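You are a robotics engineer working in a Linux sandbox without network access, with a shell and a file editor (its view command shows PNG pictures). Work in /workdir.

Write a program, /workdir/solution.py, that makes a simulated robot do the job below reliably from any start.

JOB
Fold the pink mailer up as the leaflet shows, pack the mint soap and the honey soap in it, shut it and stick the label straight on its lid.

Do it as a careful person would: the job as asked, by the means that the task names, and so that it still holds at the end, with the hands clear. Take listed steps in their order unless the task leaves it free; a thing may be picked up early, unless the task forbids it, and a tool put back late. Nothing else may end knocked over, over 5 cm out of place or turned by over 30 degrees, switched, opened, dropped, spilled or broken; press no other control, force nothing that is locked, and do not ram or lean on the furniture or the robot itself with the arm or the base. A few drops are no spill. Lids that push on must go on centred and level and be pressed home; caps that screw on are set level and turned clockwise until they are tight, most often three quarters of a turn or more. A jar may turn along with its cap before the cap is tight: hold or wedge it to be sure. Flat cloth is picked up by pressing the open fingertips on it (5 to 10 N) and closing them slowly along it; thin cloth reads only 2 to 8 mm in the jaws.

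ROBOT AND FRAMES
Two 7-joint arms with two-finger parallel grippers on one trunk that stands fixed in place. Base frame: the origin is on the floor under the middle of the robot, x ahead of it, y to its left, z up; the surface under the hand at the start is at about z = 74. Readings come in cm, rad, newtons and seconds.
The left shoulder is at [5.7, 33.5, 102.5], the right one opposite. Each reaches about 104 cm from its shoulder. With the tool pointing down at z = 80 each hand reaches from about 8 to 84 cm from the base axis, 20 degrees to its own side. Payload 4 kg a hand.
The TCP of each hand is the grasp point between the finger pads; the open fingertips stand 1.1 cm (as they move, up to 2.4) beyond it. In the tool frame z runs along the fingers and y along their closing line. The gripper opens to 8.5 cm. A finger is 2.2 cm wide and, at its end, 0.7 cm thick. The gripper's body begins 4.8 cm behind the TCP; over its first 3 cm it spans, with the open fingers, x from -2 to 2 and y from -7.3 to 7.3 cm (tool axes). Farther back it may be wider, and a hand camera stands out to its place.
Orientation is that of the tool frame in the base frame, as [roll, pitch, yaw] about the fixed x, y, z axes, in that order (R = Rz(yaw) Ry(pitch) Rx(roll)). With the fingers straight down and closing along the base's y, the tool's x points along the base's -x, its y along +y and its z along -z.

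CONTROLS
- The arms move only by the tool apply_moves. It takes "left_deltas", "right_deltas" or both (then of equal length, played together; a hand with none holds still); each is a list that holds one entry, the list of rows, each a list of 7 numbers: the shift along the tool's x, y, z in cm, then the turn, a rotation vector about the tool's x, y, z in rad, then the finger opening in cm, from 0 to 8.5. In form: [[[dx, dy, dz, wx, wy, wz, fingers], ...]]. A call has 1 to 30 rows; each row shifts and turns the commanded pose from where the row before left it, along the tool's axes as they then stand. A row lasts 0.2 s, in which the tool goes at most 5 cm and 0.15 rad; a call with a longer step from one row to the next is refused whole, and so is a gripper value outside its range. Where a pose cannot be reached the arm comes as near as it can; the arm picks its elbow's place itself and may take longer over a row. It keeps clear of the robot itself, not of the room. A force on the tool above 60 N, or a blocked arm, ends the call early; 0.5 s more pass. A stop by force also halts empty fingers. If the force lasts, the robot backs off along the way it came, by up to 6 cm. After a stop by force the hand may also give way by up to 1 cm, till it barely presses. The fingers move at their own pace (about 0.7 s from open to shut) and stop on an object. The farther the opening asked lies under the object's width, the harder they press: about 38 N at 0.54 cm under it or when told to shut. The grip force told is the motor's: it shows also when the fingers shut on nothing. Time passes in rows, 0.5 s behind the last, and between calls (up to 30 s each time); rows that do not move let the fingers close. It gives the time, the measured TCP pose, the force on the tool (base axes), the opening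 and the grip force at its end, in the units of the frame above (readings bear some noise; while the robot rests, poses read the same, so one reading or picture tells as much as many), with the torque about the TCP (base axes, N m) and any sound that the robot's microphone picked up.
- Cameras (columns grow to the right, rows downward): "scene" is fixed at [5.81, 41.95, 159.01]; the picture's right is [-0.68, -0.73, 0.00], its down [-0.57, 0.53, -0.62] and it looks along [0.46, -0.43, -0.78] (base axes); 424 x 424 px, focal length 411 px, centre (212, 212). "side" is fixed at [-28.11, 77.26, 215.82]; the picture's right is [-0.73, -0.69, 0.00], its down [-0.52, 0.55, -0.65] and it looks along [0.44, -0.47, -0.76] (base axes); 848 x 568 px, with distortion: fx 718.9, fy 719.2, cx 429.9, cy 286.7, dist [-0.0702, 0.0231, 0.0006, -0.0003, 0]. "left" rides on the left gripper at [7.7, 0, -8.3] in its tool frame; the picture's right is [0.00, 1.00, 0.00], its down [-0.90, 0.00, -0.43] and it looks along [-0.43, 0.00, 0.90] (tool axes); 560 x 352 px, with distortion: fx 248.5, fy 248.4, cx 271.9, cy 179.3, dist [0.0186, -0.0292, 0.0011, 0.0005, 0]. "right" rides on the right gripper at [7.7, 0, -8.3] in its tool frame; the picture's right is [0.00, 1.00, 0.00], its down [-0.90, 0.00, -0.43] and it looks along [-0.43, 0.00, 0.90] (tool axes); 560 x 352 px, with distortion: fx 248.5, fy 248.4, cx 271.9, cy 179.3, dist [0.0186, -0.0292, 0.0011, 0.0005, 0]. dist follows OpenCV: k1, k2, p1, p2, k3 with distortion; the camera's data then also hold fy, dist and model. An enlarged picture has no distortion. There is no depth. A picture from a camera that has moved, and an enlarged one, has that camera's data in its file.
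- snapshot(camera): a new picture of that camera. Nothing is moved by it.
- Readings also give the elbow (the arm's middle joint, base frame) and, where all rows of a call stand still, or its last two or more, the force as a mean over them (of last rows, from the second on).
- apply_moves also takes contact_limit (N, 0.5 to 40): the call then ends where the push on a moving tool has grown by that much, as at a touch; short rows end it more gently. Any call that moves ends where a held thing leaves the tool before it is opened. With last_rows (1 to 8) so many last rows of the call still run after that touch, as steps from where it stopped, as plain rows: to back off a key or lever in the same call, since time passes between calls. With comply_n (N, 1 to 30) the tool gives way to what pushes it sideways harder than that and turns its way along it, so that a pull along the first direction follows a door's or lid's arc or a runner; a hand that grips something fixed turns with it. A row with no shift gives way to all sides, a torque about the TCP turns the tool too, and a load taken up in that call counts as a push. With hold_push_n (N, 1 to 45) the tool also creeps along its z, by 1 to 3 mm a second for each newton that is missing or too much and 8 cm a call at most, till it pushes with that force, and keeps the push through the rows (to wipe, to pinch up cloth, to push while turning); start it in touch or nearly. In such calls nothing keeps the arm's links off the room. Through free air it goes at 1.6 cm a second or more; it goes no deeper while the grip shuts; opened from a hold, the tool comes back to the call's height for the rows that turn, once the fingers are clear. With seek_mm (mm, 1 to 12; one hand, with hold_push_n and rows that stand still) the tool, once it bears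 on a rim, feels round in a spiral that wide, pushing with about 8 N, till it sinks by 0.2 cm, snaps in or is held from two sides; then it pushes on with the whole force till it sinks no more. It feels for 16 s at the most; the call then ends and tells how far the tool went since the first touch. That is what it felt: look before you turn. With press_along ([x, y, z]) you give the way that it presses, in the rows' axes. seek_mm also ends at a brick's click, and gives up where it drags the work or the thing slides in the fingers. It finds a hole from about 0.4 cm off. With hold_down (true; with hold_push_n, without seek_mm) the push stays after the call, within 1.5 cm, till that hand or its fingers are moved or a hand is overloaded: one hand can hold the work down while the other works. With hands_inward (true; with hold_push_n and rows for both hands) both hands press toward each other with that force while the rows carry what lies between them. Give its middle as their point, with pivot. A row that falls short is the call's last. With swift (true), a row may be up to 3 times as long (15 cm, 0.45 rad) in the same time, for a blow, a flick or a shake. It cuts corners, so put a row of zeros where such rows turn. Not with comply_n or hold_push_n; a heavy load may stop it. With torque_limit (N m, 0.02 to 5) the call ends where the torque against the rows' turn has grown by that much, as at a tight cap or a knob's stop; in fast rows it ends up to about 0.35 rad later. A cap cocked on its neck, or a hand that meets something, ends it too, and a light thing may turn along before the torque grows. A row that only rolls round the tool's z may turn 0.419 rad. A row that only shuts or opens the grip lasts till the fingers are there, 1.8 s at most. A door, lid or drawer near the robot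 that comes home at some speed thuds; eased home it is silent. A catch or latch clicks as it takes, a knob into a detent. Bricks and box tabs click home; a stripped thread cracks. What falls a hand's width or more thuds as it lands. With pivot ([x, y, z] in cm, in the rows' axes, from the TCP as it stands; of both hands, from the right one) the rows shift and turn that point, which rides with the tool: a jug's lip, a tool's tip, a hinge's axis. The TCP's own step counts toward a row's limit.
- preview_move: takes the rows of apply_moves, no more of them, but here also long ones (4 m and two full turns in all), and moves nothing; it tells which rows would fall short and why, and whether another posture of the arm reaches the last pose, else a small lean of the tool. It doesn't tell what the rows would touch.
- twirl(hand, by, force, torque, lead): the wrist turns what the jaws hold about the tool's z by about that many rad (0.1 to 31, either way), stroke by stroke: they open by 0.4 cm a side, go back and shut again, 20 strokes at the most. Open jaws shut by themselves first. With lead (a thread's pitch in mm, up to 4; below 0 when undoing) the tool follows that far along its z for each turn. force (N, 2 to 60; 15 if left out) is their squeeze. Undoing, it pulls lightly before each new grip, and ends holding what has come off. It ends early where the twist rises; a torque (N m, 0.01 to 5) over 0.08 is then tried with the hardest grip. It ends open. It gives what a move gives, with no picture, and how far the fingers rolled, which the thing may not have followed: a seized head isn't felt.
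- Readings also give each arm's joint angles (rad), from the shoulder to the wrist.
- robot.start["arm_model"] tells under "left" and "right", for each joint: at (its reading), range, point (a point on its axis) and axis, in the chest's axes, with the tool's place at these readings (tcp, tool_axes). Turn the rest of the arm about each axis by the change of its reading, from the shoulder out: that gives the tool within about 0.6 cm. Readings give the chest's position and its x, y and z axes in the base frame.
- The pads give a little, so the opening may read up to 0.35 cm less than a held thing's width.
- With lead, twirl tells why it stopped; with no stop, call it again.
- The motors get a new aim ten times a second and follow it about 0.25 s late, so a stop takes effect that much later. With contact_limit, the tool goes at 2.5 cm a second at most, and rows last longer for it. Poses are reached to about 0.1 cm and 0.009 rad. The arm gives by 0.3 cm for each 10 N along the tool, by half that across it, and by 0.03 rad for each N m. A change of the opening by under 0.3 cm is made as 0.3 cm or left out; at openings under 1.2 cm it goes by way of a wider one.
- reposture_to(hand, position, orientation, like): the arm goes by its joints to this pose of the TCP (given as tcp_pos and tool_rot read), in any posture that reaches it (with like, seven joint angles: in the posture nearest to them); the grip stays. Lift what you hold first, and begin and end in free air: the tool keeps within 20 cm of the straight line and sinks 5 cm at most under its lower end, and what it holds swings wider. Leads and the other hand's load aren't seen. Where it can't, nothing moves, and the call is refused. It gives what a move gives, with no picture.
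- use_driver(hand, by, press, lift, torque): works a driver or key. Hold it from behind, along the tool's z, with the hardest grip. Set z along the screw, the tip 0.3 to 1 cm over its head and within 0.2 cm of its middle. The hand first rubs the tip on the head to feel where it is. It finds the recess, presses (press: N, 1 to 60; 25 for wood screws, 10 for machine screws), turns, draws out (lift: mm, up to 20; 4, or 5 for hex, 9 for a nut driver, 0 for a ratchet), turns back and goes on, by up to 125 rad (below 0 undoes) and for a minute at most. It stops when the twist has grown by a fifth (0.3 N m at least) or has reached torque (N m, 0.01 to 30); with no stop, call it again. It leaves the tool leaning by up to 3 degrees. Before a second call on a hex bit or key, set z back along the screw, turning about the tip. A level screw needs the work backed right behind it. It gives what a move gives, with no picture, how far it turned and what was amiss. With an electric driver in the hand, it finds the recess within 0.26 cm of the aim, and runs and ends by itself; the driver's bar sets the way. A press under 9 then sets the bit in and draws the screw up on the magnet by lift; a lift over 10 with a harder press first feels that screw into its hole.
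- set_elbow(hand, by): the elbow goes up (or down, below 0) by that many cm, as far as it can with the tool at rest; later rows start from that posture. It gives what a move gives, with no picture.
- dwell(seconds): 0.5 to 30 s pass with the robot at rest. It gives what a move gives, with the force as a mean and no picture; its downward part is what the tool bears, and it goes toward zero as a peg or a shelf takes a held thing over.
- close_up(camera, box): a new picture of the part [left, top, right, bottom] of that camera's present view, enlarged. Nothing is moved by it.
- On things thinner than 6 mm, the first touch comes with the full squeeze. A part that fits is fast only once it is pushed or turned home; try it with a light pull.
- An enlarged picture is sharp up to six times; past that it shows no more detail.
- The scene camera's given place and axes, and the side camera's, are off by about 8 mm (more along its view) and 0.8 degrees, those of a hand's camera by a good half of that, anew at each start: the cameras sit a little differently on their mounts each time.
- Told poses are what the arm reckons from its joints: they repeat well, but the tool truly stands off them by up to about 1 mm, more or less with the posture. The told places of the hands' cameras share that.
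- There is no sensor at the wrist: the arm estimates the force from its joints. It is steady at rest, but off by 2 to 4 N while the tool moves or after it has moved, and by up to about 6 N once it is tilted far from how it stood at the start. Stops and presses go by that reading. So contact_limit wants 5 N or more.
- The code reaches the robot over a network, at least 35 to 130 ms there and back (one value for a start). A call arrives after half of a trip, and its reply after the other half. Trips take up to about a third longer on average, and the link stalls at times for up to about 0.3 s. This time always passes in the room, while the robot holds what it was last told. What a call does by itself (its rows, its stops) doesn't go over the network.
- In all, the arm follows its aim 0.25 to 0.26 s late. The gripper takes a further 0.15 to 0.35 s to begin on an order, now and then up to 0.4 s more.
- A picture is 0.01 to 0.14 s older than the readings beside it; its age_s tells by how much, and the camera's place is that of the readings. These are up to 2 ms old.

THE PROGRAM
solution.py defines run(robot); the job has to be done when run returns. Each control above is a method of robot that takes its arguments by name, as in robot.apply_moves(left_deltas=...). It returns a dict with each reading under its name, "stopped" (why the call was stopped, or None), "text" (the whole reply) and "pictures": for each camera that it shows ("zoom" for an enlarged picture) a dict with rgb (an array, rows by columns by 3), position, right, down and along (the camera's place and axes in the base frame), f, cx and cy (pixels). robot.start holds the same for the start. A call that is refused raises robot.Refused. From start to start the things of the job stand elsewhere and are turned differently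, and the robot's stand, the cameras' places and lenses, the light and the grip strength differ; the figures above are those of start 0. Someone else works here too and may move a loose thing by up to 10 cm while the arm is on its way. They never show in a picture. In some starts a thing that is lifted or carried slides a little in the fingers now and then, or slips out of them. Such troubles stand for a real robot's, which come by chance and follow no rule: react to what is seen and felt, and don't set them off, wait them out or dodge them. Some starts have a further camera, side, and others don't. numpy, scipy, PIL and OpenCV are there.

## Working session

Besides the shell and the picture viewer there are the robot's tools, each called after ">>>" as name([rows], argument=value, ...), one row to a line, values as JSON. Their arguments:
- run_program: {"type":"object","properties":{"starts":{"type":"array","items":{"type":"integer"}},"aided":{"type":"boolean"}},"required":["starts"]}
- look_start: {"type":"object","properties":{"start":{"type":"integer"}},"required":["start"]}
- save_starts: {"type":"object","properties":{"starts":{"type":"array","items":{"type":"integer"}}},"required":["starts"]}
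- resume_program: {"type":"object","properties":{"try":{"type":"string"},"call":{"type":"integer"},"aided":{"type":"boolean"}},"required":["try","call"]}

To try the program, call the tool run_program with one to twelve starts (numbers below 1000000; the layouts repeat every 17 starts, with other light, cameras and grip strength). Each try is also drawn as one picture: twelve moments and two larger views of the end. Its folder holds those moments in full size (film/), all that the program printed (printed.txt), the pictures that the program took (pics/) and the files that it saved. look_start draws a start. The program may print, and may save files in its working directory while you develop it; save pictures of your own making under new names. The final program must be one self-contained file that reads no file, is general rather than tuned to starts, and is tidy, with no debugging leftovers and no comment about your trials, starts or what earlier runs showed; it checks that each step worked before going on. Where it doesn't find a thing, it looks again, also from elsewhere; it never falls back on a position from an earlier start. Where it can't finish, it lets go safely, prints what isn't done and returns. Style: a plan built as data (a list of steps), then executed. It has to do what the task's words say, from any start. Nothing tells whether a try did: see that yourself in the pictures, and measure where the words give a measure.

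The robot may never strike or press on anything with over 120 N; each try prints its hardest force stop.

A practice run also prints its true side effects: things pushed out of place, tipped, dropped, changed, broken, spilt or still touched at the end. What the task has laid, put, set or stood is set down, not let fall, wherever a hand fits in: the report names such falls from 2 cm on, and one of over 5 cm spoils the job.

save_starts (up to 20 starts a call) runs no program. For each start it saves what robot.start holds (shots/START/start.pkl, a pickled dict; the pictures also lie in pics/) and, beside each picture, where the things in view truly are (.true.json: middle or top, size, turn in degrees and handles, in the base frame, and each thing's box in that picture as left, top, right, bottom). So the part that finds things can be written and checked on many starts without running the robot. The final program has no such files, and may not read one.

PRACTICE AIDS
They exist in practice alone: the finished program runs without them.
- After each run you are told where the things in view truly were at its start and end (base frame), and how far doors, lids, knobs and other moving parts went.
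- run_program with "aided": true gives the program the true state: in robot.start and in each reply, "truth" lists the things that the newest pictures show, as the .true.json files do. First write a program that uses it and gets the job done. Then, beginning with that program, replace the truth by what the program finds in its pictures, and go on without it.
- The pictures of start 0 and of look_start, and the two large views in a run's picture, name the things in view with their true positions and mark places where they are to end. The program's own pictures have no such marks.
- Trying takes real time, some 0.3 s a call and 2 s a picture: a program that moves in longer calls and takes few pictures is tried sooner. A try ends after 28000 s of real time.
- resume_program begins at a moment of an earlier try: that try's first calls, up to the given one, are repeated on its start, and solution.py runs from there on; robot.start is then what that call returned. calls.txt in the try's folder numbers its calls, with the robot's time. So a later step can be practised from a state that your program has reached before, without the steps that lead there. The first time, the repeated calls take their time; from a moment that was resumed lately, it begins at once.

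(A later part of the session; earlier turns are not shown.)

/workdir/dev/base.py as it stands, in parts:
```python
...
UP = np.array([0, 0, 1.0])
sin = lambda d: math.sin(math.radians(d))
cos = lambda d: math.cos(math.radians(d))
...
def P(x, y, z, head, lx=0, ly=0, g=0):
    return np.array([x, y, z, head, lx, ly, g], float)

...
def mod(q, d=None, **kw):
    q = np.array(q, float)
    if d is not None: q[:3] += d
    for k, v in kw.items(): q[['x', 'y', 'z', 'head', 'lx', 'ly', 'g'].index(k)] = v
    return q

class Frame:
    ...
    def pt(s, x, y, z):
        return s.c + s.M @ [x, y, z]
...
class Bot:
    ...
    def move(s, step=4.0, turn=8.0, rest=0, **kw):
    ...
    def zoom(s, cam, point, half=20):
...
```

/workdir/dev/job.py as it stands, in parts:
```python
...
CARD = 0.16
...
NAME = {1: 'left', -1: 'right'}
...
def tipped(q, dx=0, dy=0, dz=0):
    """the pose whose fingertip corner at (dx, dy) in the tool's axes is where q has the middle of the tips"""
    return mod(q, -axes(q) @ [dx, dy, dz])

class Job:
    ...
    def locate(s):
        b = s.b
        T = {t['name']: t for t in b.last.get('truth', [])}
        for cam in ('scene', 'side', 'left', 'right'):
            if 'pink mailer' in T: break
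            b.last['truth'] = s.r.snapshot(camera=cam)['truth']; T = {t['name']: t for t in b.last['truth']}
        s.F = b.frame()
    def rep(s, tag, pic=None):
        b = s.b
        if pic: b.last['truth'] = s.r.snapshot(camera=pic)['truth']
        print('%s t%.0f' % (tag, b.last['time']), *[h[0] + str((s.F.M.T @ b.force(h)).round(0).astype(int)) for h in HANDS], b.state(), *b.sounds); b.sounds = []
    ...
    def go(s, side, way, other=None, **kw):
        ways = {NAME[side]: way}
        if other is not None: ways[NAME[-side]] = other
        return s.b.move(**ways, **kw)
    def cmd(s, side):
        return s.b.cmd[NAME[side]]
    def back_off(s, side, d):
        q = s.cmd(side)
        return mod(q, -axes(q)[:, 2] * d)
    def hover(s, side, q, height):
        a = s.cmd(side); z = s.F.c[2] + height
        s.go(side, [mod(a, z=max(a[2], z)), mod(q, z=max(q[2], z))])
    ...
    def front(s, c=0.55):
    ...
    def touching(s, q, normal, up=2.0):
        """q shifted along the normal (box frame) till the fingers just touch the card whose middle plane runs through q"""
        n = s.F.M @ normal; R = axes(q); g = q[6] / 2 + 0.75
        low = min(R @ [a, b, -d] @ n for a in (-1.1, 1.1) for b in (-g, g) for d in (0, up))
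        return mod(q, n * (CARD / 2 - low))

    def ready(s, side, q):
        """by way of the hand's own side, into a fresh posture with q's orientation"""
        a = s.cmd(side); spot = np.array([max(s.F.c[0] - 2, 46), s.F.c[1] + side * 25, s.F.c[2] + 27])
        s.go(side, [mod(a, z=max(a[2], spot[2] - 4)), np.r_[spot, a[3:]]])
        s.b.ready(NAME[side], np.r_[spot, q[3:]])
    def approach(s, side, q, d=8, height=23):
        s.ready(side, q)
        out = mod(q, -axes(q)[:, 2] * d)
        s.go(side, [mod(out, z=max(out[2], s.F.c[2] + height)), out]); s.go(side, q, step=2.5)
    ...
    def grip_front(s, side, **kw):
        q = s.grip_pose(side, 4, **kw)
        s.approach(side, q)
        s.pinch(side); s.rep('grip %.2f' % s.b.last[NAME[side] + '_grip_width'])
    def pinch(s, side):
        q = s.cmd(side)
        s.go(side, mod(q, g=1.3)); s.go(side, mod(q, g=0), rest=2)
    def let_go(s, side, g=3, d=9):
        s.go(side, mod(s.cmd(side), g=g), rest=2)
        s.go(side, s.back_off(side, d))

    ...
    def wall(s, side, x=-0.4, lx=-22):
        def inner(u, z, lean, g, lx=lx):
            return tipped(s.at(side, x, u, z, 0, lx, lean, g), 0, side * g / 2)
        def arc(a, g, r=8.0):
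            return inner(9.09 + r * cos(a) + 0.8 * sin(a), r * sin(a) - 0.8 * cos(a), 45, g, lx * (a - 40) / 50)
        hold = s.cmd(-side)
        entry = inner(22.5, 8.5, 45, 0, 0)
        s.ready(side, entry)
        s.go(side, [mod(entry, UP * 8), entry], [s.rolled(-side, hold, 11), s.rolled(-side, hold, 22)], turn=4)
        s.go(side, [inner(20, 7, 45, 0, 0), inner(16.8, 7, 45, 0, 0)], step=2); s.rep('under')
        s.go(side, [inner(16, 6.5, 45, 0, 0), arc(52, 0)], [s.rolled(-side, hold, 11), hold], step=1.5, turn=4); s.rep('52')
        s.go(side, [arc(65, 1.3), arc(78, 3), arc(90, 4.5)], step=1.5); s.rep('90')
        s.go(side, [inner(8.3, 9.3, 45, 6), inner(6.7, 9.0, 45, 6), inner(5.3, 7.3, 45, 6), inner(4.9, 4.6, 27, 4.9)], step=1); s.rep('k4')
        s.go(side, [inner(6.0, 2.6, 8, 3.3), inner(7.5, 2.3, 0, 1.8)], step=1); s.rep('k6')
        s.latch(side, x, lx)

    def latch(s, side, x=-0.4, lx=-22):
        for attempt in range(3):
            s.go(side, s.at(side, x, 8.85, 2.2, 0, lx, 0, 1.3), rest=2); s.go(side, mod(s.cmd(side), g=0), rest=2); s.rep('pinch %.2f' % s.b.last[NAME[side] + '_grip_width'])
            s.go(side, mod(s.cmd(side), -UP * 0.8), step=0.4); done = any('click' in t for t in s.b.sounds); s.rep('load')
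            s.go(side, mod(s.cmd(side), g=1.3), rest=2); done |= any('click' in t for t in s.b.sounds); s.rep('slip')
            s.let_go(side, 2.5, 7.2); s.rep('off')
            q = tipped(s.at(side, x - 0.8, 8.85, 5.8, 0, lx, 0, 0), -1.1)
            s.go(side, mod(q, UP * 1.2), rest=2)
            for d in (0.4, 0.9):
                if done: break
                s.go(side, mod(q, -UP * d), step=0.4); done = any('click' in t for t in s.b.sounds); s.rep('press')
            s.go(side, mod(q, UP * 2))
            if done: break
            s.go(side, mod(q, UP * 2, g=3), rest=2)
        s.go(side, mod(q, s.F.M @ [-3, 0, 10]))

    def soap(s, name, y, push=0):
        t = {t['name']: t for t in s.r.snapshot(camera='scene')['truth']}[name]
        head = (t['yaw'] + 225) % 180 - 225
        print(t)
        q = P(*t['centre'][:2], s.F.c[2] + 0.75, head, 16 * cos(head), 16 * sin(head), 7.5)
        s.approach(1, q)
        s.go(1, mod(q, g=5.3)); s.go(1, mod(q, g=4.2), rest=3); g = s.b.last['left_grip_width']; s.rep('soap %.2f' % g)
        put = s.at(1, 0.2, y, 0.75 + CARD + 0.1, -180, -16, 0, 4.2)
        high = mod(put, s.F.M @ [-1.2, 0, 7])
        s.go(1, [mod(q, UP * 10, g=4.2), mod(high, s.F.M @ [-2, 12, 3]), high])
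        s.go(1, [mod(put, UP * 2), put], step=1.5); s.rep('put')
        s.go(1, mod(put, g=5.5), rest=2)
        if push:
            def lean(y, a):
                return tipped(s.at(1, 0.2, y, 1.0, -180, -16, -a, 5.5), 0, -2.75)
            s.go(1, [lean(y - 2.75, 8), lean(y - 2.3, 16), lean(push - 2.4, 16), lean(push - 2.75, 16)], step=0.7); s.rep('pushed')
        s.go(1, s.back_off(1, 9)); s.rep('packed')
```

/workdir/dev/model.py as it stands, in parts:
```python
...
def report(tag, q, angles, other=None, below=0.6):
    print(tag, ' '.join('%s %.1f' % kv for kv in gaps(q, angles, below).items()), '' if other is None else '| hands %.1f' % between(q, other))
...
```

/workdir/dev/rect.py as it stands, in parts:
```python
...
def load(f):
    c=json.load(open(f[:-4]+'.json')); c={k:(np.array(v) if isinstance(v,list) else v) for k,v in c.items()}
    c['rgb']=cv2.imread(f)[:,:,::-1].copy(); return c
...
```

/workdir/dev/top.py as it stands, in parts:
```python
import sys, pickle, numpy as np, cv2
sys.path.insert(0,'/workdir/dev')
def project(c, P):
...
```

>>> resume_program(try="032_start1", call=147, aided=true)

```text
start 1: the program ran to its end; ended at 400 s after 18 calls; force stops 0; side effects: so mailer front is still touched; picture: runs/033_start1/film.png
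truly, at the start (base frame, cm): pink mailer middle [44.2, 3.5, 74.1], turned -73.0 degrees; mint soap middle [58.9, 30.0, 75.0], turned 132.0 degrees; pink mailer inside top [44.6, 3.6, 74.2], turned -73.0 degrees; honey soap middle [47.2, 33.5, 75.0], turned 43.0 degrees; label middle [59.0, -26.0, 81.5], turned -76.0 degrees; pink mailer right wall top middle [48.6, -10.8, 74.1], turned to -0.0 degrees (shut 90.0, open 0.0); pink mailer right inner wall middle [49.5, -13.6, 74.1], turned to -0.0 degrees (shut 90.0, open 0.0); pink mailer right back ear middle [54.6, -4.7, 74.1], turned to 0.0 degrees (shut 90.0, open 0.0); pink mailer right outer wall middle [47.7, -7.9, 74.1], turned to -0.0 degrees (shut 90.0, open 0.0); pink mailer right lid wing middle [62.0, -1.8, 74.1], turned to 0.0 degrees (shut 90.0, open 0.0); pink mailer right front ear middle [40.3, -9.2, 74.1], turned to -0.0 degrees (shut 90.0, open 0.0); label stand middle [62.3, -25.1, 77.7], turned -76.0 degrees; pink mailer left lid wing middle [55.8, 17.9, 74.1], turned to 0.0 degrees (shut 90.0, open 0.0); pink mailer left back ear middle [48.1, 16.2, 74.1], turned to 0.0 degrees (shut 90.0, open 0.0); pink mailer left inner wall middle [38.9, 20.6, 74.1], turned to -0.0 degrees (shut 90.0, open 0.0); pink mailer back wall middle [51.6, 5.8, 74.1], turned to -0.0 degrees (shut 90.0, open 0.0)
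truly, at the end (base frame, cm): pink mailer middle [47.9, 3.2, 74.1], turned -89.0 degrees; mint soap middle [58.9, 30.0, 75.0], turned 132.0 degrees; pink mailer inside top [48.3, 3.2, 74.2], turned -89.0 degrees; honey soap middle [47.2, 33.5, 75.0], turned 43.0 degrees; label middle [59.0, -25.9, 81.5], turned -76.0 degrees; pink mailer right inner wall middle [48.2, -5.4, 77.0], turned to 92.2 degrees (shut 90.0, open 0.0); pink mailer right front ear middle [45.3, -5.8, 76.8], turned to 89.4 degrees (shut 90.0, open 0.0); pink mailer right outer wall middle [48.2, -5.9, 76.9], turned to 89.5 degrees (shut 90.0, open 0.0); pink mailer right wall top middle [48.2, -5.7, 79.7], turned to 87.1 degrees (shut 90.0, open 0.0); pink mailer right back ear middle [51.0, -5.6, 76.7], turned to 89.4 degrees (shut 90.0, open 0.0); pink mailer left front ear middle [44.9, 11.9, 76.8], turned to 89.4 degrees (shut 90.0, open 0.0); pink mailer front wall middle [43.0, 3.0, 76.9], turned to 89.1 degrees (shut 90.0, open 0.0); pink mailer left wall top middle [47.7, 12.0, 79.7], turned to 88.7 degrees (shut 90.0, open 0.0); pink mailer left inner wall middle [47.7, 11.7, 77.0], turned to 90.5 degrees (shut 90.0, open 0.0); pink mailer left outer wall middle [47.7, 12.3, 76.9], turned to 89.5 degrees (shut 90.0, open 0.0); pink mailer left back ear middle [50.5, 12.1, 76.7], turned to 89.4 degrees (shut 90.0, open 0.0)
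truly, parts that move: pink mailer right wall top turns from 90 (shut) to 0 (open) degrees: -0 at the start, -0 to 102.3 on the way, 87.1 at the end; pink mailer right inner wall turns from 90 (shut) to 0 (open) degrees: -0 at the start, -0 to 105.7 on the way, 92.2 at the end; pink mailer right back ear turns from 90 (shut) to 0 (open) degrees: 0 at the start, 0 to 89.8 on the way, 89.4 at the end; pink mailer right outer wall turns from 90 (shut) to 0 (open) degrees: -0 at the start, -0 to 90.4 on the way, 89.5 at the end; pink mailer right lid wing turns from 90 (shut) to 0 (open) degrees: 0 at the start, 0 to 0.1 on the way, 0.1 at the end; pink mailer right front ear turns from 90 (shut) to 0 (open) degrees: -0 at the start, -0 to 92.8 on the way, 89.4 at the end; pink mailer left lid wing turns from 90 (shut) to 0 (open) degrees: 0 at the start, -0.4 to 0 on the way, -0.4 at the end; pink mailer left back ear turns from 90 (shut) to 0 (open) degrees: 0 at the start, 0 to 89.4 on the way, 89.4 at the end
start 90.4 102.3 59.4 tab y 6.818 z 0.022 ears 92.5 89.8 fw 89.1 [ 2.  0. -1.] 1.79 []
1.3 89.2 93.0 73.3 tab y 7.251 z 0.014 ears 89.4 89.4 fw 89.2 [1. 4. 0.] 1.51 []
pinch 89.7 74.6 105.7 tab y 8.657 z -0.020 ears 89.4 89.4 fw 89.2 [3. 1. 4.] 0.64 []
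open 89.6 78.9 100.3 tab y 8.538 z -0.053 ears 89.4 89.4 fw 89.2 [ 0.  2. -1.] 1.32 []
pinch 89.8 80.7 99.7 tab y 8.656 z -0.071 ears 89.5 89.5 fw 89.2 [ 0. -1. -2.] 0.64 []
open 89.6 81.0 98.2 tab y 8.535 z -0.070 ears 89.4 89.4 fw 89.1 [ 1.  0. -0.] 1.32 []
pinch 89.6 82.5 98.0 tab y 8.664 z -0.084 ears 89.4 89.4 fw 89.1 [ 1. -2. -1.] 0.64 []
open 89.5 82.7 96.5 tab y 8.533 z -0.084 ears 89.4 89.4 fw 89.0 [ 1. -0.  1.] 1.32 []
push 9.10 89.5 82.7 96.5 tab y 8.533 z -0.084 ears 89.4 89.4 fw 89.1 [ 1. -1. -1.] 1.32 []
push 9.30 89.6 82.8 96.5 tab y 8.543 z -0.086 ears 89.4 89.4 fw 89.1 [ 2.  1. -0.] 1.32 []
push 9.45 89.6 83.8 96.6 tab y 8.652 z -0.095 ears 89.4 89.4 fw 89.1 [ 2.  2. -0.] 1.37 []
push 9.60 89.6 83.8 96.6 tab y 8.652 z -0.095 ears 89.4 89.4 fw 89.0 [ 1.  4. -0.] 1.37 []
down 1.90 89.6 84.6 95.8 tab y 8.651 z -0.102 ears 89.4 89.4 fw 88.9 [1. 4. 2.] 1.37 []
down 1.60 89.6 86.1 94.3 tab y 8.650 z -0.114 ears 89.4 89.4 fw 88.9 [-0.  4.  2.] 1.37 []
down 1.30 89.6 87.1 93.3 tab y 8.650 z -0.123 ears 89.4 89.4 fw 88.9 [1. 3. 3.] 1.37 []
down 1.00 89.6 87.5 93.0 tab y 8.660 z -0.126 ears 89.4 89.4 fw 88.9 [2. 4. 3.] 1.37 []
back 9.40 89.6 87.5 93.0 tab y 8.660 z -0.126 ears 89.4 89.4 fw 89.0 [2. 3. 2.] 1.37 []
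back 9.20 89.5 87.1 92.2 tab y 8.539 z -0.120 ears 89.4 89.4 fw 89.0 [1. 1. 0.] 1.32 []
back 8.85 89.5 87.1 92.2 tab y 8.539 z -0.120 ears 89.4 89.4 fw 89.1 [ 2.  1. -1.] 1.32 []
```

```bash
cd /workdir
python - <<'E'
s=open('dev/job.py').read()
a=s.index("    def latch(")
b=s.index("    def soap(")
s=s[:a]+'''    def latch(s, side, x=-0.4, lx=-22):
        for attempt in range(3):
            s.go(side, s.at(side, x, 8.85, 2.6, 0, lx, 0, 1.3), rest=2); s.go(side, mod(s.cmd(side), g=0), rest=2); s.rep('pinch %.2f' % s.b.last[NAME[side] + '_grip_width'])
            s.go(side, [s.at(side, x, 8.85, 2.6, 0, lx, 0, 1.3)], rest=2)
            s.go(side, [s.at(side, x, 9.7, 2.6, 0, lx, 0, 1.3), s.at(side, x, 9.7, 1.0, 0, lx, 0, 1.3)], step=0.4); done = any('click' in t for t in s.b.sounds); s.rep('drag')
            s.go(side, s.at(side, x, 8.85, 1.0, 0, lx, 0, 2.5)); s.go(side, s.back_off(side, 7.2))
            q = tipped(s.at(side, x - 0.8, 8.85, 5.8, 0, lx, 0, 0), -1.1)
            s.go(side, mod(q, UP * 1.2), rest=2)
            for d in (0.5, 1.0):
                if done: break
                s.go(side, mod(q, -UP * d), step=0.4); done = any('click' in t for t in s.b.sounds); s.rep('press')
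            s.go(side, mod(q, UP * 2))
            if done: break
            s.go(side, mod(q, UP * 2, g=3), rest=2)
        s.go(side, mod(q, s.F.M @ [-3, 0, 10]))

'''+s[b:]
s=s.replace("inner(6.0, 2.6, 8, 3.3), inner(7.5, 2.3, 0, 1.8)","inner(6.0, 2.8, 8, 3.3), inner(7.5, 2.6, 0, 1.8)")
open('dev/job.py','w').write(s)
E
cat > /tmp/t.py <<'E'
import sys; sys.path.insert(0,'/workdir/dev')
from model import *
from job import tipped
F=Frame(0,0,0,0)
def at(side,x,y,z,head,lx=0,ly=0,g=0): return F(x,side*y,z,side*head,lx,side*ly,g)
A=dict(front=90,back=90,outer=90,top=90,inner=90); A['front ear']=90; A['back ear']=90
print('lid grip')
for y,z,lean in ((5.5,9,70),(5.5,11,70),(6,11,70),(6.3,10.5,70),(6.0,11.5,60),(5.5,12,55),(6,12,70)):
    for g in (0.2,3.5):
        q=at(1,4.9,y,z,-90,0,lean,g); report('y%.1f z%.1f l%d g%.1f'%(y,z,lean,g),q,A,below=0.5)
print('wing')
for w,xc,y in ((0,7.65,11.3),(45,5.05,10.9),(90,3.55,8.7),(120,3.55,6.95),(135,3.55,5.7),(150,4.7,5.7)):
    for z,lean in ((9.2,70),(10,70)):
        q=at(-1,xc,y,z,-90,0,lean,3.2); report('w%d z%.1f'%(w,z),q,{**A,'right wing':w},below=0.5)
q=at(-1,4.75,5.7,9.6,-90,0,70,0.5); report('pinch',q,{**A,'right wing':178},below=0.5)
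E
python /tmp/t.py
```

```text
lid grip
y5.5 z9.0 l70 g0.2 pad+:lid 0.0 pad-:lid 0.0 link+:lid 0.4 link-:lid 0.4 pad+:left wing 0.0 pad-:left wing 0.0 link+:left wing 0.2 link-:left wing 0.2 knuckle+:left wing 0.2 knuckle-:left wing 0.2 
y5.5 z9.0 l70 g3.5 body:left wing 0.5 
y5.5 z11.0 l70 g0.2 pad+:lid 0.0 pad-:lid 0.0 link+:lid 0.4 link-:lid 0.4 pad+:left wing 0.0 pad-:left wing 0.0 link+:left wing 0.2 link-:left wing 0.2 knuckle+:left wing 0.2 knuckle-:left wing 0.2 
y5.5 z11.0 l70 g3.5  
y6.0 z11.0 l70 g0.2 pad+:lid 0.0 pad-:lid 0.0 pad+:left wing 0.0 pad-:left wing 0.0 link+:left wing 0.2 link-:left wing 0.2 knuckle+:left wing 0.2 knuckle-:left wing 0.2 
y6.0 z11.0 l70 g3.5  
y6.3 z10.5 l70 g0.2 pad+:lid 0.0 pad-:lid 0.0 pad+:left wing 0.0 pad-:left wing 0.0 link+:left wing 0.2 link-:left wing 0.2 knuckle+:left wing 0.2 knuckle-:left wing 0.2 
y6.3 z10.5 l70 g3.5  
y6.0 z11.5 l60 g0.2 pad+:lid 0.0 pad-:lid 0.0 link+:lid 0.4 link-:lid 0.4 knuckle+:lid 0.4 knuckle-:lid 0.4 pad+:left wing 0.0 pad-:left wing 0.0 link+:left wing 0.2 link-:left wing 0.2 knuckle+:left wing 0.2 knuckle-:left wing 0.2 
y6.0 z11.5 l60 g3.5  
y5.5 z12.0 l55 g0.2 pad+:lid 0.0 pad-:lid 0.0 link+:lid 0.3 link-:lid 0.3 knuckle+:lid 0.3 knuckle-:lid 0.3 pad+:tuck 0.2 pad-:tuck 0.2 knuckle+:tuck 0.3 knuckle-:tuck 0.3 pad+:left wing 0.0 pad-:left wing 0.0 link+:left wing 0.2 link-:left wing 0.2 knuckle+:left wing 0.2 knuckle-:left wing 0.2 
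y5.5 z12.0 l55 g3.5  
y6.0 z12.0 l70 g0.2 pad+:lid 0.0 pad-:lid 0.0 pad+:left wing 0.0 pad-:left wing 0.0 link+:left wing 0.2 link-:left wing 0.2 knuckle+:left wing 0.2 knuckle-:left wing 0.2 
y6.0 z12.0 l70 g3.5  
wing
w0 z9.2 pad-:right wing 0.3 link-:right wing 0.2 
w0 z10.0 pad-:right wing 0.3 link-:right wing 0.2 
w45 z9.2 pad-:right wing 0.0 
w45 z10.0 pad-:right wing 0.0 
w90 z9.2 pad+:lid 0.2 pad+:right wing 0.2 pad-:right wing 0.0 
w90 z10.0 pad+:lid 0.2 pad+:right wing 0.2 pad-:right wing 0.0 
w120 z9.2 pad+:lid 0.2 pad+:right wing 0.2 pad-:right wing 0.0 
w120 z10.0 pad+:lid 0.2 pad+:right wing 0.2 pad-:right wing 0.0 
w135 z9.2 pad+:lid 0.2 pad+:right wing 0.2 pad-:right wing 0.0 
w135 z10.0 pad+:lid 0.2 pad+:right wing 0.2 pad-:right wing 0.0 
w150 z9.2 pad-:right wing 0.0 
w150 z10.0 pad-:right wing 0.0 
pinch pad+:lid 0.0 pad-:lid 0.3 link+:lid 0.5 pad+:right wing 0.0 pad-:right wing 0.2 link+:right wing 0.5 
```

```bash
cd /workdir && cat >> dev/job.py <<'E'

    def grip_lid(s, side):
        s.approach(side, s.at(side, 4.9, 5.8, 11, -90, 0, 70, 4.5), d=9)
        s.pinch(side); s.rep('lid %.2f' % s.b.last[NAME[side] + '_grip_width'])

    def wing(s, side, g=3.6):
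        def finger(x, y, g=g):
            return s.at(side, x + g / 2, y, 9.6, -90, 0, 70, g)
        s.approach(side, finger(7.2, 11.3), d=5)
        s.go(side, [finger(5.7, 11.3), finger(4.3, 11.3), finger(3.2, 10.8), finger(2.2, 9.8), finger(1.8, 8.6)], step=1.2); s.rep('90')
        s.go(side, [finger(1.8, 7), finger(1.9, 5.7), finger(4.72 - g / 2, 5.7)], step=1.2); s.rep('150')
        s.go(side, mod(s.cmd(side), g=0.9)); s.rep('pinch %.2f' % s.b.last[NAME[side] + '_grip_width'])
        s.go(side, mod(s.cmd(side), g=g)); s.go(side, [finger(1.8, 5.7), finger(1.8, 8.6), finger(1.8, 15)], step=2); s.rep('wing')

    def tuck(s, side, most=114):
        def over(a, r=3.9):
            return s.touching(s.at(side, 4.9 - r * sin(a), 2, 15.16 + r * cos(a), -90, 0, 20), [cos(a), 0, sin(a)])
        s.ready(side, over(-20)); s.hover(side, over(-20), 25)
        s.go(side, [over(-20), over(0)])
        s.go(side, [over(a) for a in np.linspace(15, most, 8)], step=1.5); s.rep('tuck')
        s.go(side, [over(a) for a in (95, 75, 55, 35)] + [over(35, 9)], step=2); s.rep('rest')

    def shut(s, side, y=-3, g=3.4):
        def vee(a, t, lean):
            crease = np.array([4.9 - 9.54 * sin(a), 5.62 + 9.54 * cos(a)])
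            d = g * cos(a - lean) / sin(t) - 0.12
            tip = crease + d * np.array([-sin(a + t), cos(a + t)]) + CARD / 2 * np.array([cos(a + t), sin(a + t)])
            x, z = tip + g / 2 * np.array([cos(lean), sin(lean)])
            return s.at(side, x, y, z, -90, -lean, 0, g)
        def top(a, d=1.6, g=6):
            return s.at(side, 4.9 - (9.54 - d) * sin(a) - g / 2, y, 5.62 + (9.54 - d) * cos(a) + CARD / 2, -90, 0, 0, g)
        q = tipped(s.at(-side, 0, 8.8, 5.78, -90, 0, 85), -1.1)
        s.go(-side, [mod(q, s.F.M @ [0, -side * 4, 2]), mod(q, UP * 0.8)]); s.go(-side, mod(q, -UP * 0.9), step=0.5); s.rep('held')
        s.let_go(side, g, 7)
        first = vee(0, 110, 0)
        s.go(side, [mod(first, s.F.M @ [-8, 0, 0]), mod(first, s.F.M @ [-8, 0, 8]), mod(first, s.F.M @ [0.6, 0, 8]), mod(first, s.F.M @ [0.6, 0, 4])])
        s.go(side, first, step=1.2); s.rep('vee')
        for keys in ((8, 16, 24), (32, 40, 48), (54, 60), (64, 68)):
            s.go(side, [vee(a, 113, a * 0.38) for a in keys], step=0.8); s.rep('a%d' % keys[-1], 'side')
        s.go(side, top(70, 2.5), step=0.8, rest=2); s.rep('top')
        s.go(side, [top(80, 2), top(88), top(91)], step=0.6); s.rep('91')
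        s.go(side, mod(top(90), -UP * 0.6), step=0.4); s.rep('home')
        s.go(side, mod(top(90), UP * 8), step=2); s.rep('free', 'side')
        s.go(-side, mod(q, UP * 1)); s.go(-side, mod(q, s.F.M @ [0, -side * 8, 6]))
E
cat > solution.py <<'E'
import sys; sys.path.insert(0,'/workdir/dev')
from job import *
def run(robot):
    j = s = Job(robot); b = j.b
    j.locate()
    j.ready(-1, j.at(-1, 0, 0, 0, -90, 0, 70))
    j.grip_lid(1)
    j.wing(-1); j.rep('', 'side')
    j.tuck(-1)
    j.grip_front(-1, lean=10, y=3, z=3.1)
    j.let_go(1, 4, 10)
    j.wing(1); j.rep('', 'side')
    j.shut(-1)
    robot.dwell(seconds=10); j.rep('end', 'side')
E
```

```text
(no output)
```

>>> resume_program(try="032_start1", call=198, aided=true)

```text
start 1: the program ran to its end; ended at 576 s after 65 calls; force stops 0; side effects: none; picture: runs/034_start1/film.png
truly, at the start (base frame, cm): pink mailer middle [44.2, 3.5, 74.1], turned -73.0 degrees; mint soap middle [58.9, 30.0, 75.0], turned 132.0 degrees; pink mailer inside top [44.6, 3.6, 74.2], turned -73.0 degrees; honey soap middle [47.2, 33.5, 75.0], turned 43.0 degrees; label middle [59.0, -26.0, 81.5], turned -76.0 degrees; pink mailer right wall top middle [48.6, -10.8, 74.1], turned to -0.0 degrees (shut 90.0, open 0.0); pink mailer right inner wall middle [49.5, -13.6, 74.1], turned to -0.0 degrees (shut 90.0, open 0.0); pink mailer right back ear middle [54.6, -4.7, 74.1], turned to 0.0 degrees (shut 90.0, open 0.0); pink mailer right outer wall middle [47.7, -7.9, 74.1], turned to -0.0 degrees (shut 90.0, open 0.0); pink mailer right lid wing middle [62.0, -1.8, 74.1], turned to 0.0 degrees (shut 90.0, open 0.0); pink mailer right front ear middle [40.3, -9.2, 74.1], turned to -0.0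 degrees (shut 90.0, open 0.0); label stand middle [62.3, -25.1, 77.7], turned -76.0 degrees; pink mailer left lid wing middle [55.8, 17.9, 74.1], turned to 0.0 degrees (shut 90.0, open 0.0); pink mailer left back ear middle [48.1, 16.2, 74.1], turned to 0.0 degrees (shut 90.0, open 0.0); pink mailer left inner wall middle [38.9, 20.6, 74.1], turned to -0.0 degrees (shut 90.0, open 0.0); pink mailer back wall middle [51.6, 5.8, 74.1], turned to -0.0 degrees (shut 90.0, open 0.0)
truly, at the end (base frame, cm): pink mailer middle [46.8, 2.6, 74.1], turned -86.0 degrees; pink mailer inside top [47.2, 2.6, 74.2], turned -86.0 degrees; label middle [59.0, -25.9, 81.5], turned -76.0 degrees; pink mailer lid middle [46.8, 2.6, 79.5], turned to 91.1 degrees (shut 90.0, open 0.0); pink mailer left wall top middle [46.2, 11.4, 79.7], turned to 88.7 degrees (shut 90.0, open 0.0); pink mailer front wall middle [41.9, 2.2, 76.9], turned to 89.1 degrees (shut 90.0, open 0.0); pink mailer tuck flap middle [42.1, 2.2, 76.8], turned to 88.4 degrees (shut 90.0, open 0.0); pink mailer left lid wing middle [46.2, 10.9, 77.4], turned to 88.9 degrees (shut 90.0, open 0.0); pink mailer left front ear middle [43.4, 11.2, 76.8], turned to 89.4 degrees (shut 90.0, open 0.0); pink mailer left inner wall middle [46.2, 11.2, 77.0], turned to 90.5 degrees (shut 90.0, open 0.0); pink mailer left outer wall middle [46.2, 11.7, 76.9], turned to 89.5 degrees (shut 90.0, open 0.0); pink mailer back wall middle [51.6, 2.9, 76.9], turned to 91.4 degrees (shut 90.0, open 0.0); pink mailer right wall top middle [47.5, -6.3, 79.7], turned to 88.1 degrees (shut 90.0, open 0.0); pink mailer right lid wing middle [47.4, -5.7, 77.4], turned to 89.0 degrees (shut 90.0, open 0.0); pink mailer right front ear middle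 [44.6, -6.5, 76.8], turned to 89.4 degrees (shut 90.0, open 0.0); pink mailer right inner wall middle [47.4, -6.0, 77.0], turned to 91.2 degrees (shut 90.0, open 0.0)
truly, parts that move: pink mailer right wall top turns from 90 (shut) to 0 (open) degrees: -0 at the start, -0 to 102.3 on the way, 88.1 at the end; pink mailer right inner wall turns from 90 (shut) to 0 (open) degrees: -0 at the start, -0 to 107.1 on the way, 91.2 at the end; pink mailer right back ear turns from 90 (shut) to 0 (open) degrees: 0 at the start, 0 to 0 on the way, 0 at the end; pink mailer right outer wall turns from 90 (shut) to 0 (open) degrees: -0 at the start, -0 to 90.4 on the way, 89.5 at the end; pink mailer right lid wing turns from 90 (shut) to 0 (open) degrees: 0 at the start, 0 to 168.2 on the way, 89 at the end; pink mailer right front ear turns from 90 (shut) to 0 (open) degrees: -0 at the start, -0 to 92.5 on the way, 89.4 at the end; pink mailer left lid wing turns from 90 (shut) to 0 (open) degrees: 0 at the start, -1.3 to 162 on the way, 88.9 at the end; pink mailer left back ear turns from 90 (shut) to 0 (open) degrees: 0 at the start, 0 to 89.4 on the way, 89.4 at the end
k t511 l[ 2 -2  1] r[0 0 2] | bw 90 lbe 89 lfe 89 liw 90 low 90 lwt 89 rlwg 87 rwt 88 tf 110 box [ 0.1 -0.5  0.1] 0/0
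rest t513 l[ 2 -2  0] r[ 0  0 -1] | bw 90 fw 89 lbe 89 lfe 89 liw 90 low 90 lwt 89 rlwg 87 tf 55 box [ 0.1 -0.5  0.1] 0/0
grip 0.20 t524 l[ 2 -3  0] r[3 1 0] | fw 89 lbe 89 liw 90 lwt 89 l 1 rfe 89 riw 91 row 90 rwt 88 tf 128 box [-0.  -0.5  0.1] 0/0
90 t536 l[ 3 -1  0] r[ 0 -2 -1] | fw 90 lbe 89 liw 90 llwg 76 low 90 lwt 89 rfe 89 riw 91 rlwg 87 row 90 rwt 88 box [-0.  -0.6  0.2] 0/1
150 t538 l[ 0 -2  1] r[ 1 -2 -1] | fw 89 lbe 89 liw 90 llwg 133 low 90 lwt 89 l -3 rfe 89 riw 91 row 90 rwt 88 box [-0.  -0.6  0.1] 0/0
pinch 0.84 t539 l[ 0 -4  0] r[ 1  0 -1] | fw 89 lbe 89 liw 90 llwg 162 low 90 lwt 89 rfe 89 riw 91 row 90 rwt 88 box [-0.  -0.6  0.1] 0/0
wing t542 l[ 2 -2  1] r[ 0 -1 -1] | bw 89 fw 89 lbe 89 llwg 84 lwt 89 l -1 rfe 89 riw 91 rlwg 87 row 90 rwt 88 box [-0.  -0.6  0.1] 0/0
 t542 l[ 2 -2  1] r[ 0 -1 -1] | bw 89 fw 89 lbe 89 llwg 84 lwt 89 l -1 rfe 89 riw 91 rlwg 87 row 90 rwt 88 box [-0.  -0.6  0.1] 0/0
held t545 l[ 2 -3  2] r[0 0 0] | fw 89 lbe 89 lfe 89 liw 90 llwg 84 low 90 lwt 89 rfe 89 riw 91 row 90 rwt 88 box [-0.  -0.6  0.1] 0/0
vee t551 l[ 1 -3  2] r[ 2 -1  3] | bw 89 fw 89 lbe 89 lfe 89 liw 90 llwg 84 low 90 lwt 89 l 2 rlwg 87 tf 108 box [-0.1 -0.6  0.1] 0/0
a24 t553 l[ 1 -3  2] r[5 1 1] | bw 91 fw 89 lbe 89 lfe 89 liw 90 llwg 84 low 90 lwt 89 l 21 rlwg 87 tf 113 box [-0.1 -0.6  0.1] 0/0
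a48 t555 l[ 2 -3  1] r[2 0 2] | bw 91 fw 89 lbe 89 lfe 89 liw 90 llwg 88 low 90 lwt 89 l 45 rlwg 88 tf 114 box [-0.1 -0.6  0.1] 0/0
a60 t556 l[ 2 -3  1] r[1 3 3] | bw 91 fw 89 lbe 89 lfe 89 liw 90 llwg 88 low 90 lwt 89 l 58 rlwg 88 tf 114 box [-0.  -0.6  0.1] 0/0
a68 t557 l[ 2 -2  2] r[1 1 2] | bw 91 fw 89 lbe 89 lfe 89 liw 90 llwg 88 low 90 lwt 89 l 65 rlwg 88 tf 111 box [ 0.1 -0.6  0.1] 0/0
top t559 l[ 2 -2  2] r[3 2 1] | bw 91 fw 89 lbe 89 lfe 89 liw 90 llwg 88 low 90 lwt 89 l 65 rlwg 88 tf 105 box [-0.6 -0.6  0.1] 2/0
91 t560 l[ 2 -2  2] r[2 1 3] | bw 91 fw 89 lbe 89 lfe 89 liw 90 llwg 89 low 90 lwt 89 l 90 rlwg 89 tf 90 box [-1.1 -0.6  0.1] 3/0
home t561 l[ 2 -2  2] r[1 1 6] | bw 91 fw 89 lbe 89 lfe 89 liw 90 llwg 89 low 90 lwt 89 l 91 rlwg 89 tf 88 box [-1.1 -0.6  0.1] 3/0
free t563 l[ 2 -2  2] r[2 1 0] | bw 91 fw 89 lbe 89 lfe 89 liw 90 llwg 89 low 90 lwt 89 l 91 rwt 88 tf 88 box [-1.1 -0.6  0.1] 3/0
end t566 l[ 4 -4  0] r[1 1 0] | bw 91 fw 89 lbe 89 lfe 89 liw 90 llwg 89 low 90 lwt 89 l 91 rwt 88 tf 88 box [-1.1 -0.6  0.1] 3/0
```

```bash
cd /workdir && head -8 runs/034_start1/printed.txt | cut -c1-260; sed -n '198,$p' runs/034_start1/calls.txt | awk '{printf "%s:%s:%s ", $1,$2,substr($4,1,5)}'
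```

```text
lid 0.20 t485 l[ 2 -2  1] r[1 0 1] | bw 90 fw 89 lbe 89 lfe 89 liw 90 low 90 lwt 89 box [-0.  -0.5  0.1] 0/0
90 t493 l[ 2 -1  0] r[ 2 -2  0] | lbe 89 liw 90 llwg 1 low 90 lwt 89 rfe 89 riw 91 rlwg 99 row 90 rwt 88 box [-0.  -0.4  0.1] 0/0
150 t494 l[ 4 -2  0] r[-2  0  1] | lbe 89 liw 90 low 90 lwt 89 riw 91 rlwg 146 row 90 rwt 88 box [ 0.2 -0.5  0.1] 0/0
pinch 0.87 t496 l[ 2 -3 -1] r[0 1 2] | lbe 89 liw 90 low 90 lwt 89 riw 91 rlwg 168 row 90 rwt 88 box [ 0.1 -0.5  0.1] 0/0
wing t499 l[ 3 -3  0] r[1 0 0] | lbe 89 liw 90 low 90 lwt 89 riw 91 rlwg 87 row 90 rwt 88 box [ 0.1 -0.5  0.1] 0/0
 t499 l[ 3 -3  0] r[1 0 0] | lbe 89 liw 90 low 90 lwt 89 riw 91 rlwg 87 row 90 rwt 88 box [ 0.1 -0.5  0.1] 0/0
tuck t511 l[ 2 -2  1] r[0 0 2] | bw 90 lbe 89 lfe 89 liw 90 low 90 lwt 89 rlwg 87 rwt 88 tf 110 box [ 0.1 -0.5  0.1] 0/0
rest t513 l[ 2 -2  0] r[ 0  0 -1] | bw 90 fw 89 lbe 89 lfe 89 liw 90 low 90 lwt 89 rlwg 87 tf 55 box [ 0.1 -0.5  0.1] 0/0
198:471.1:repos 199:472.1:apply 200:475.2:repos 201:476.1:apply 202:478.8:repos 203:480.9:apply 204:482.3:apply 205:483.5:apply 206:485.3:apply 207:486.2:apply 208:487.0:repos 209:489.0:apply 210:490.0:apply 211:492.7:apply 212:494.3:apply 213:495.5:apply 214:496.8:apply 215:498.9:apply 216:499.0:snaps 217:501.3:apply 218:504.4:repos 219:506.7:apply 220:508.6:apply 221:510.7:apply 222:513.4:apply 223:515.6:apply 224:517.0:repos 225:519.7:apply 226:521.1:apply 227:522.3:apply 228:523.9:apply 229:525.0:apply 230:527.0:apply 231:528.9:apply 232:529.7:repos 233:532.4:apply 234:533.3:apply 235:536.0:apply 236:537.6:apply 237:538.8:apply 238:540.1:apply 239:542.0:apply 240:542.1:snaps 241:543.5:apply 242:544.8:apply 243:546.4:apply 244:547.3:apply 245:549.9:apply 246:551.2:apply 247:553.0:apply 248:553.0:snaps 249:554.8:apply 250:554.9:snaps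 251:555.8:apply 252:555.9:snaps 253:556.9:apply 254:556.9:snaps 255:558.7:apply 256:560.5:apply 257:561.4:apply 258:563.0:apply 259:563.0:snaps 260:563.9:apply 261:565.8:apply 262:576.4:dwell 263:576.4:snaps 
```

View /workdir/runs/034_start1/film.png

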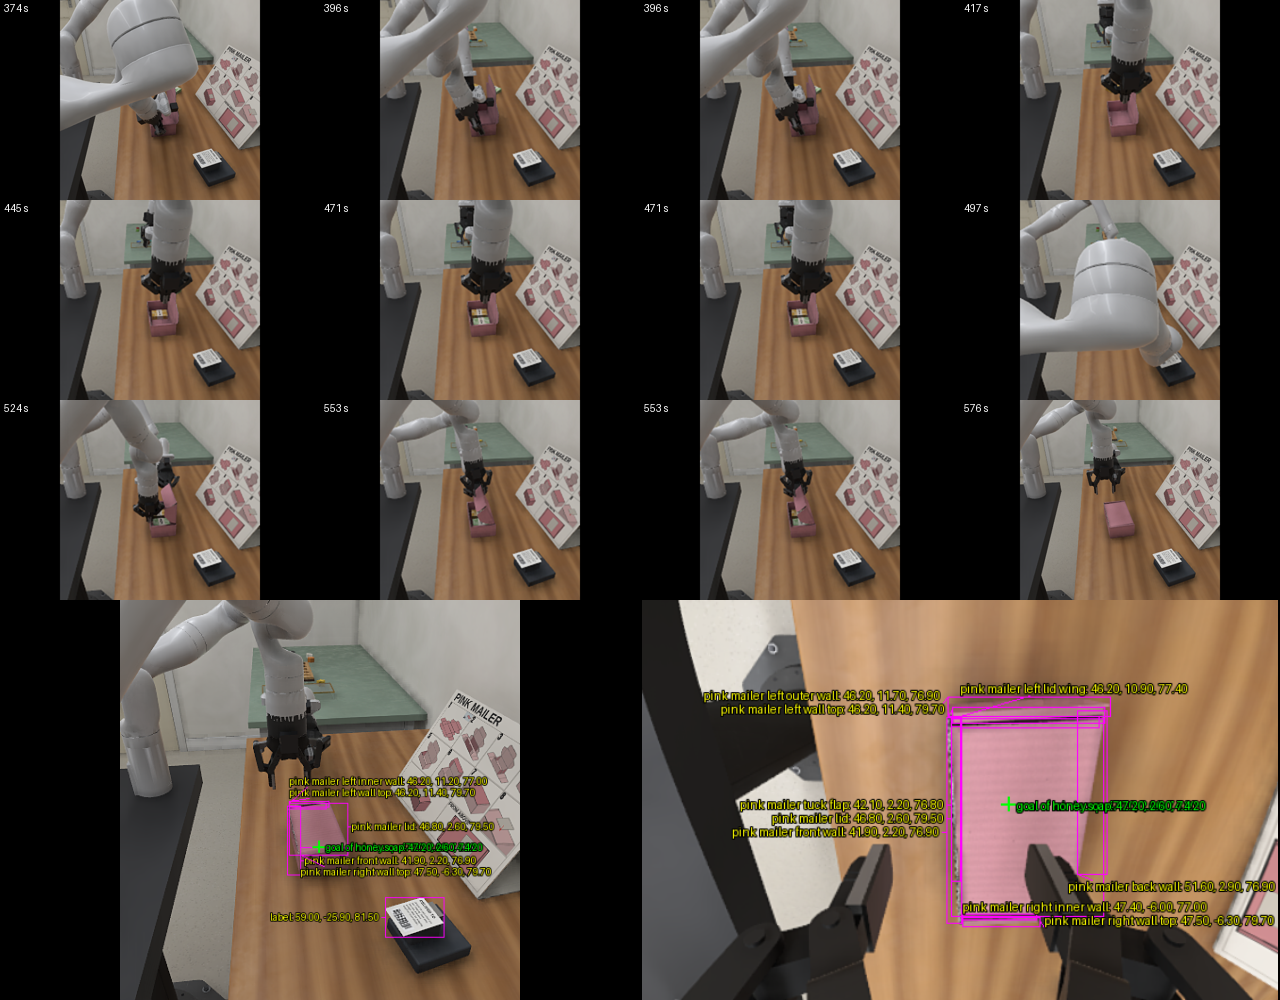

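```bash
cd /workdir
python - <<'E'
import json,glob
for s in range(17):
    T={}
    for f in glob.glob('shots/%d/**/*.true.json'%s,recursive=True):
        d=json.load(open(f))
        L=d if isinstance(d,list) else d.get('things',d)
        for t in L:
            if 'label' in t['name']: T[t['name']]=t
    if s<2: print(T)
    l=T.get('label'); st=T.get('label stand')
    print(s,l and (l['centre'],l['yaw'],l['size'],l['tilt']),st and (st['centre'],st['yaw'],st['size']))
E
cat > solution.py <<'E'
import sys; sys.path.insert(0,'/workdir/dev')
from job import *
def run(robot):
    j = s = Job(robot); b = j.b
    j.locate()
    t = {t['name']: t for t in robot.snapshot(camera='scene')['truth']}['label']
    L = Frame(*t['centre'], t['yaw'] + 90)
    j.ready(-1, P(40, -30, 95, 180, -10, 0))
    b.move(right=L(-14, 0, 8, 180, -35, 0, 8.5), rest=2); b.zoom('right', L.pt(0, 0, -1), 9)
    b.move(right=L(-8, -12, 6, 270, 0, -50, 8.5), rest=2); b.zoom('right', L.pt(0, 0, -1), 9)
    b.move(right=L(0, -14, -1, 270, 0, -80, 8.5), rest=2); b.zoom('right', L.pt(0, 0, -1), 9)
    b.move(right=L(0, -14, 10, 270, 0, -80, 8.5), rest=2)
E
```

```text
{'label': {'name': 'label', 'centre': [60.1, -35.9, 81.5], 'size': [5.8, 7.0, 0.0], 'yaw': -107.0, 'tilt': 0, 'foot_top_z': [81.5, 81.6]}, 'label stand': {'name': 'label stand', 'centre': [63.4, -36.9, 77.7], 'size': [10.0, 10.0, 7.5], 'yaw': -107.0, 'tilt': 0, 'foot_top_z': [74.0, 81.5], 'box': [-63, 157, -55, 223]}}
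0 ([60.1, -35.9, 81.5], -107.0, [5.8, 7.0, 0.0], 0) ([63.4, -36.9, 77.7], -107.0, [10.0, 10.0, 7.5])
{'label': {'name': 'label', 'centre': [59.0, -26.0, 81.5], 'size': [5.8, 7.0, 0.0], 'yaw': -76.0, 'tilt': 0, 'foot_top_z': [81.5, 81.6]}, 'label stand': {'name': 'label stand', 'centre': [62.3, -25.1, 77.7], 'size': [10.0, 10.0, 7.5], 'yaw': -76.0, 'tilt': 0, 'foot_top_z': [74.0, 81.5], 'box': [-63, 157, -50, 227]}}
1 ([59.0, -26.0, 81.5], -76.0, [5.8, 7.0, 0.0], 0) ([62.3, -25.1, 77.7], -76.0, [10.0, 10.0, 7.5])
2 ([40.1, -30.9, 81.5], -98.0, [5.8, 7.0, 0.0], 0) ([43.6, -31.3, 77.7], -98.0, [10.0, 10.0, 7.5])
3 ([30.9, -18.1, 81.5], -124.0, [5.8, 7.0, 0.0], 0) ([33.8, -20.1, 77.7], -124.0, [10.0, 10.0, 7.5])
4 ([42.0, -29.4, 81.5], -68.0, [5.8, 7.0, 0.0], 0) None
5 ([53.1, -28.4, 81.5], -60.0, [5.8, 7.0, 0.0], 0) ([56.1, -26.6, 77.7], -60.0, [10.0, 10.0, 7.5])
6 ([57.8, -23.7, 81.5], -65.0, [5.8, 7.0, 0.0], 0) ([60.9, -22.2, 77.7], -65.0, [10.0, 10.0, 7.5])
7 ([43.6, -42.1, 81.5], -116.0, [5.8, 7.0, 0.0], 0) ([46.7, -43.7, 77.7], -116.0, [10.0, 10.0, 7.5])
8 ([51.1, -24.7, 81.5], -98.0, [5.8, 7.0, 0.0], 0) ([54.6, -25.2, 77.7], -98.0, [10.0, 10.0, 7.5])
9 ([40.9, -40.8, 81.5], -72.0, [5.8, 7.0, 0.0], 0) None
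10 ([51.1, -43.4, 81.5], -118.0, [5.8, 7.0, 0.0], 0) ([54.2, -45.1, 77.7], -118.0, [10.0, 10.0, 7.5])
11 ([29.7, -28.9, 81.5], -70.0, [5.8, 7.0, 0.0], 0) ([33.0, -27.7, 77.7], -70.0, [10.0, 10.0, 7.5])
12 ([58.9, -34.9, 81.5], -92.0, [5.8, 7.0, 0.0], 0) None
13 ([41.8, -31.9, 81.5], -79.0, [5.8, 7.0, 0.0], 0) ([45.2, -31.2, 77.7], -79.0, [10.0, 10.0, 7.5])
14 ([39.2, -32.6, 81.5], -122.0, [5.8, 7.0, 0.0], 0) ([42.2, -34.5, 77.7], -122.0, [10.0, 10.0, 7.5])
15 ([36.2, -31.2, 81.5], -100.0, [5.8, 7.0, 0.0], 0) None
16 ([43.1, -35.7, 81.5], -75.0, [5.8, 7.0, 0.0], 0) ([46.5, -34.8, 77.7], -75.0, [10.0, 10.0, 7.5])
```

```bash
cd /workdir && cat > solution.py <<'E'
import sys; sys.path.insert(0,'/workdir/dev')
from job import *
def run(robot):
    j = s = Job(robot); b = j.b
    j.locate()
    t = {t['name']: t for t in robot.snapshot(camera='scene')['truth']}['label']
    L = Frame(*t['centre'], t['yaw'] + 90)
    b.ready('right', L(-8, 0, 12, 0, -20, 0, 8.5))
    b.move(right=L(-8, 0, 4, 0, -30, 0, 8.5), rest=2); b.zoom('right', L.pt(1, 0, -1), 10)
    b.move(right=[L(-6, -12, 8, 45, -10, -40, 8.5), L(-1, -10, 0, 90, 0, -70, 8.5)], rest=2); b.zoom('right', L.pt(1, 0, -1), 9)
    b.move(right=[L(-1, -14, 3, 90, 0, -70, 8.5), L(-1, -14, 3, 20, 0, -80, 8.5), L(-5, -12, -1.5, 0, 0, -85, 8.5)], rest=2); b.zoom('right', L.pt(1, 0, -1), 9)
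    robot.snapshot(camera='right')
E
```

```text
(no output)
```

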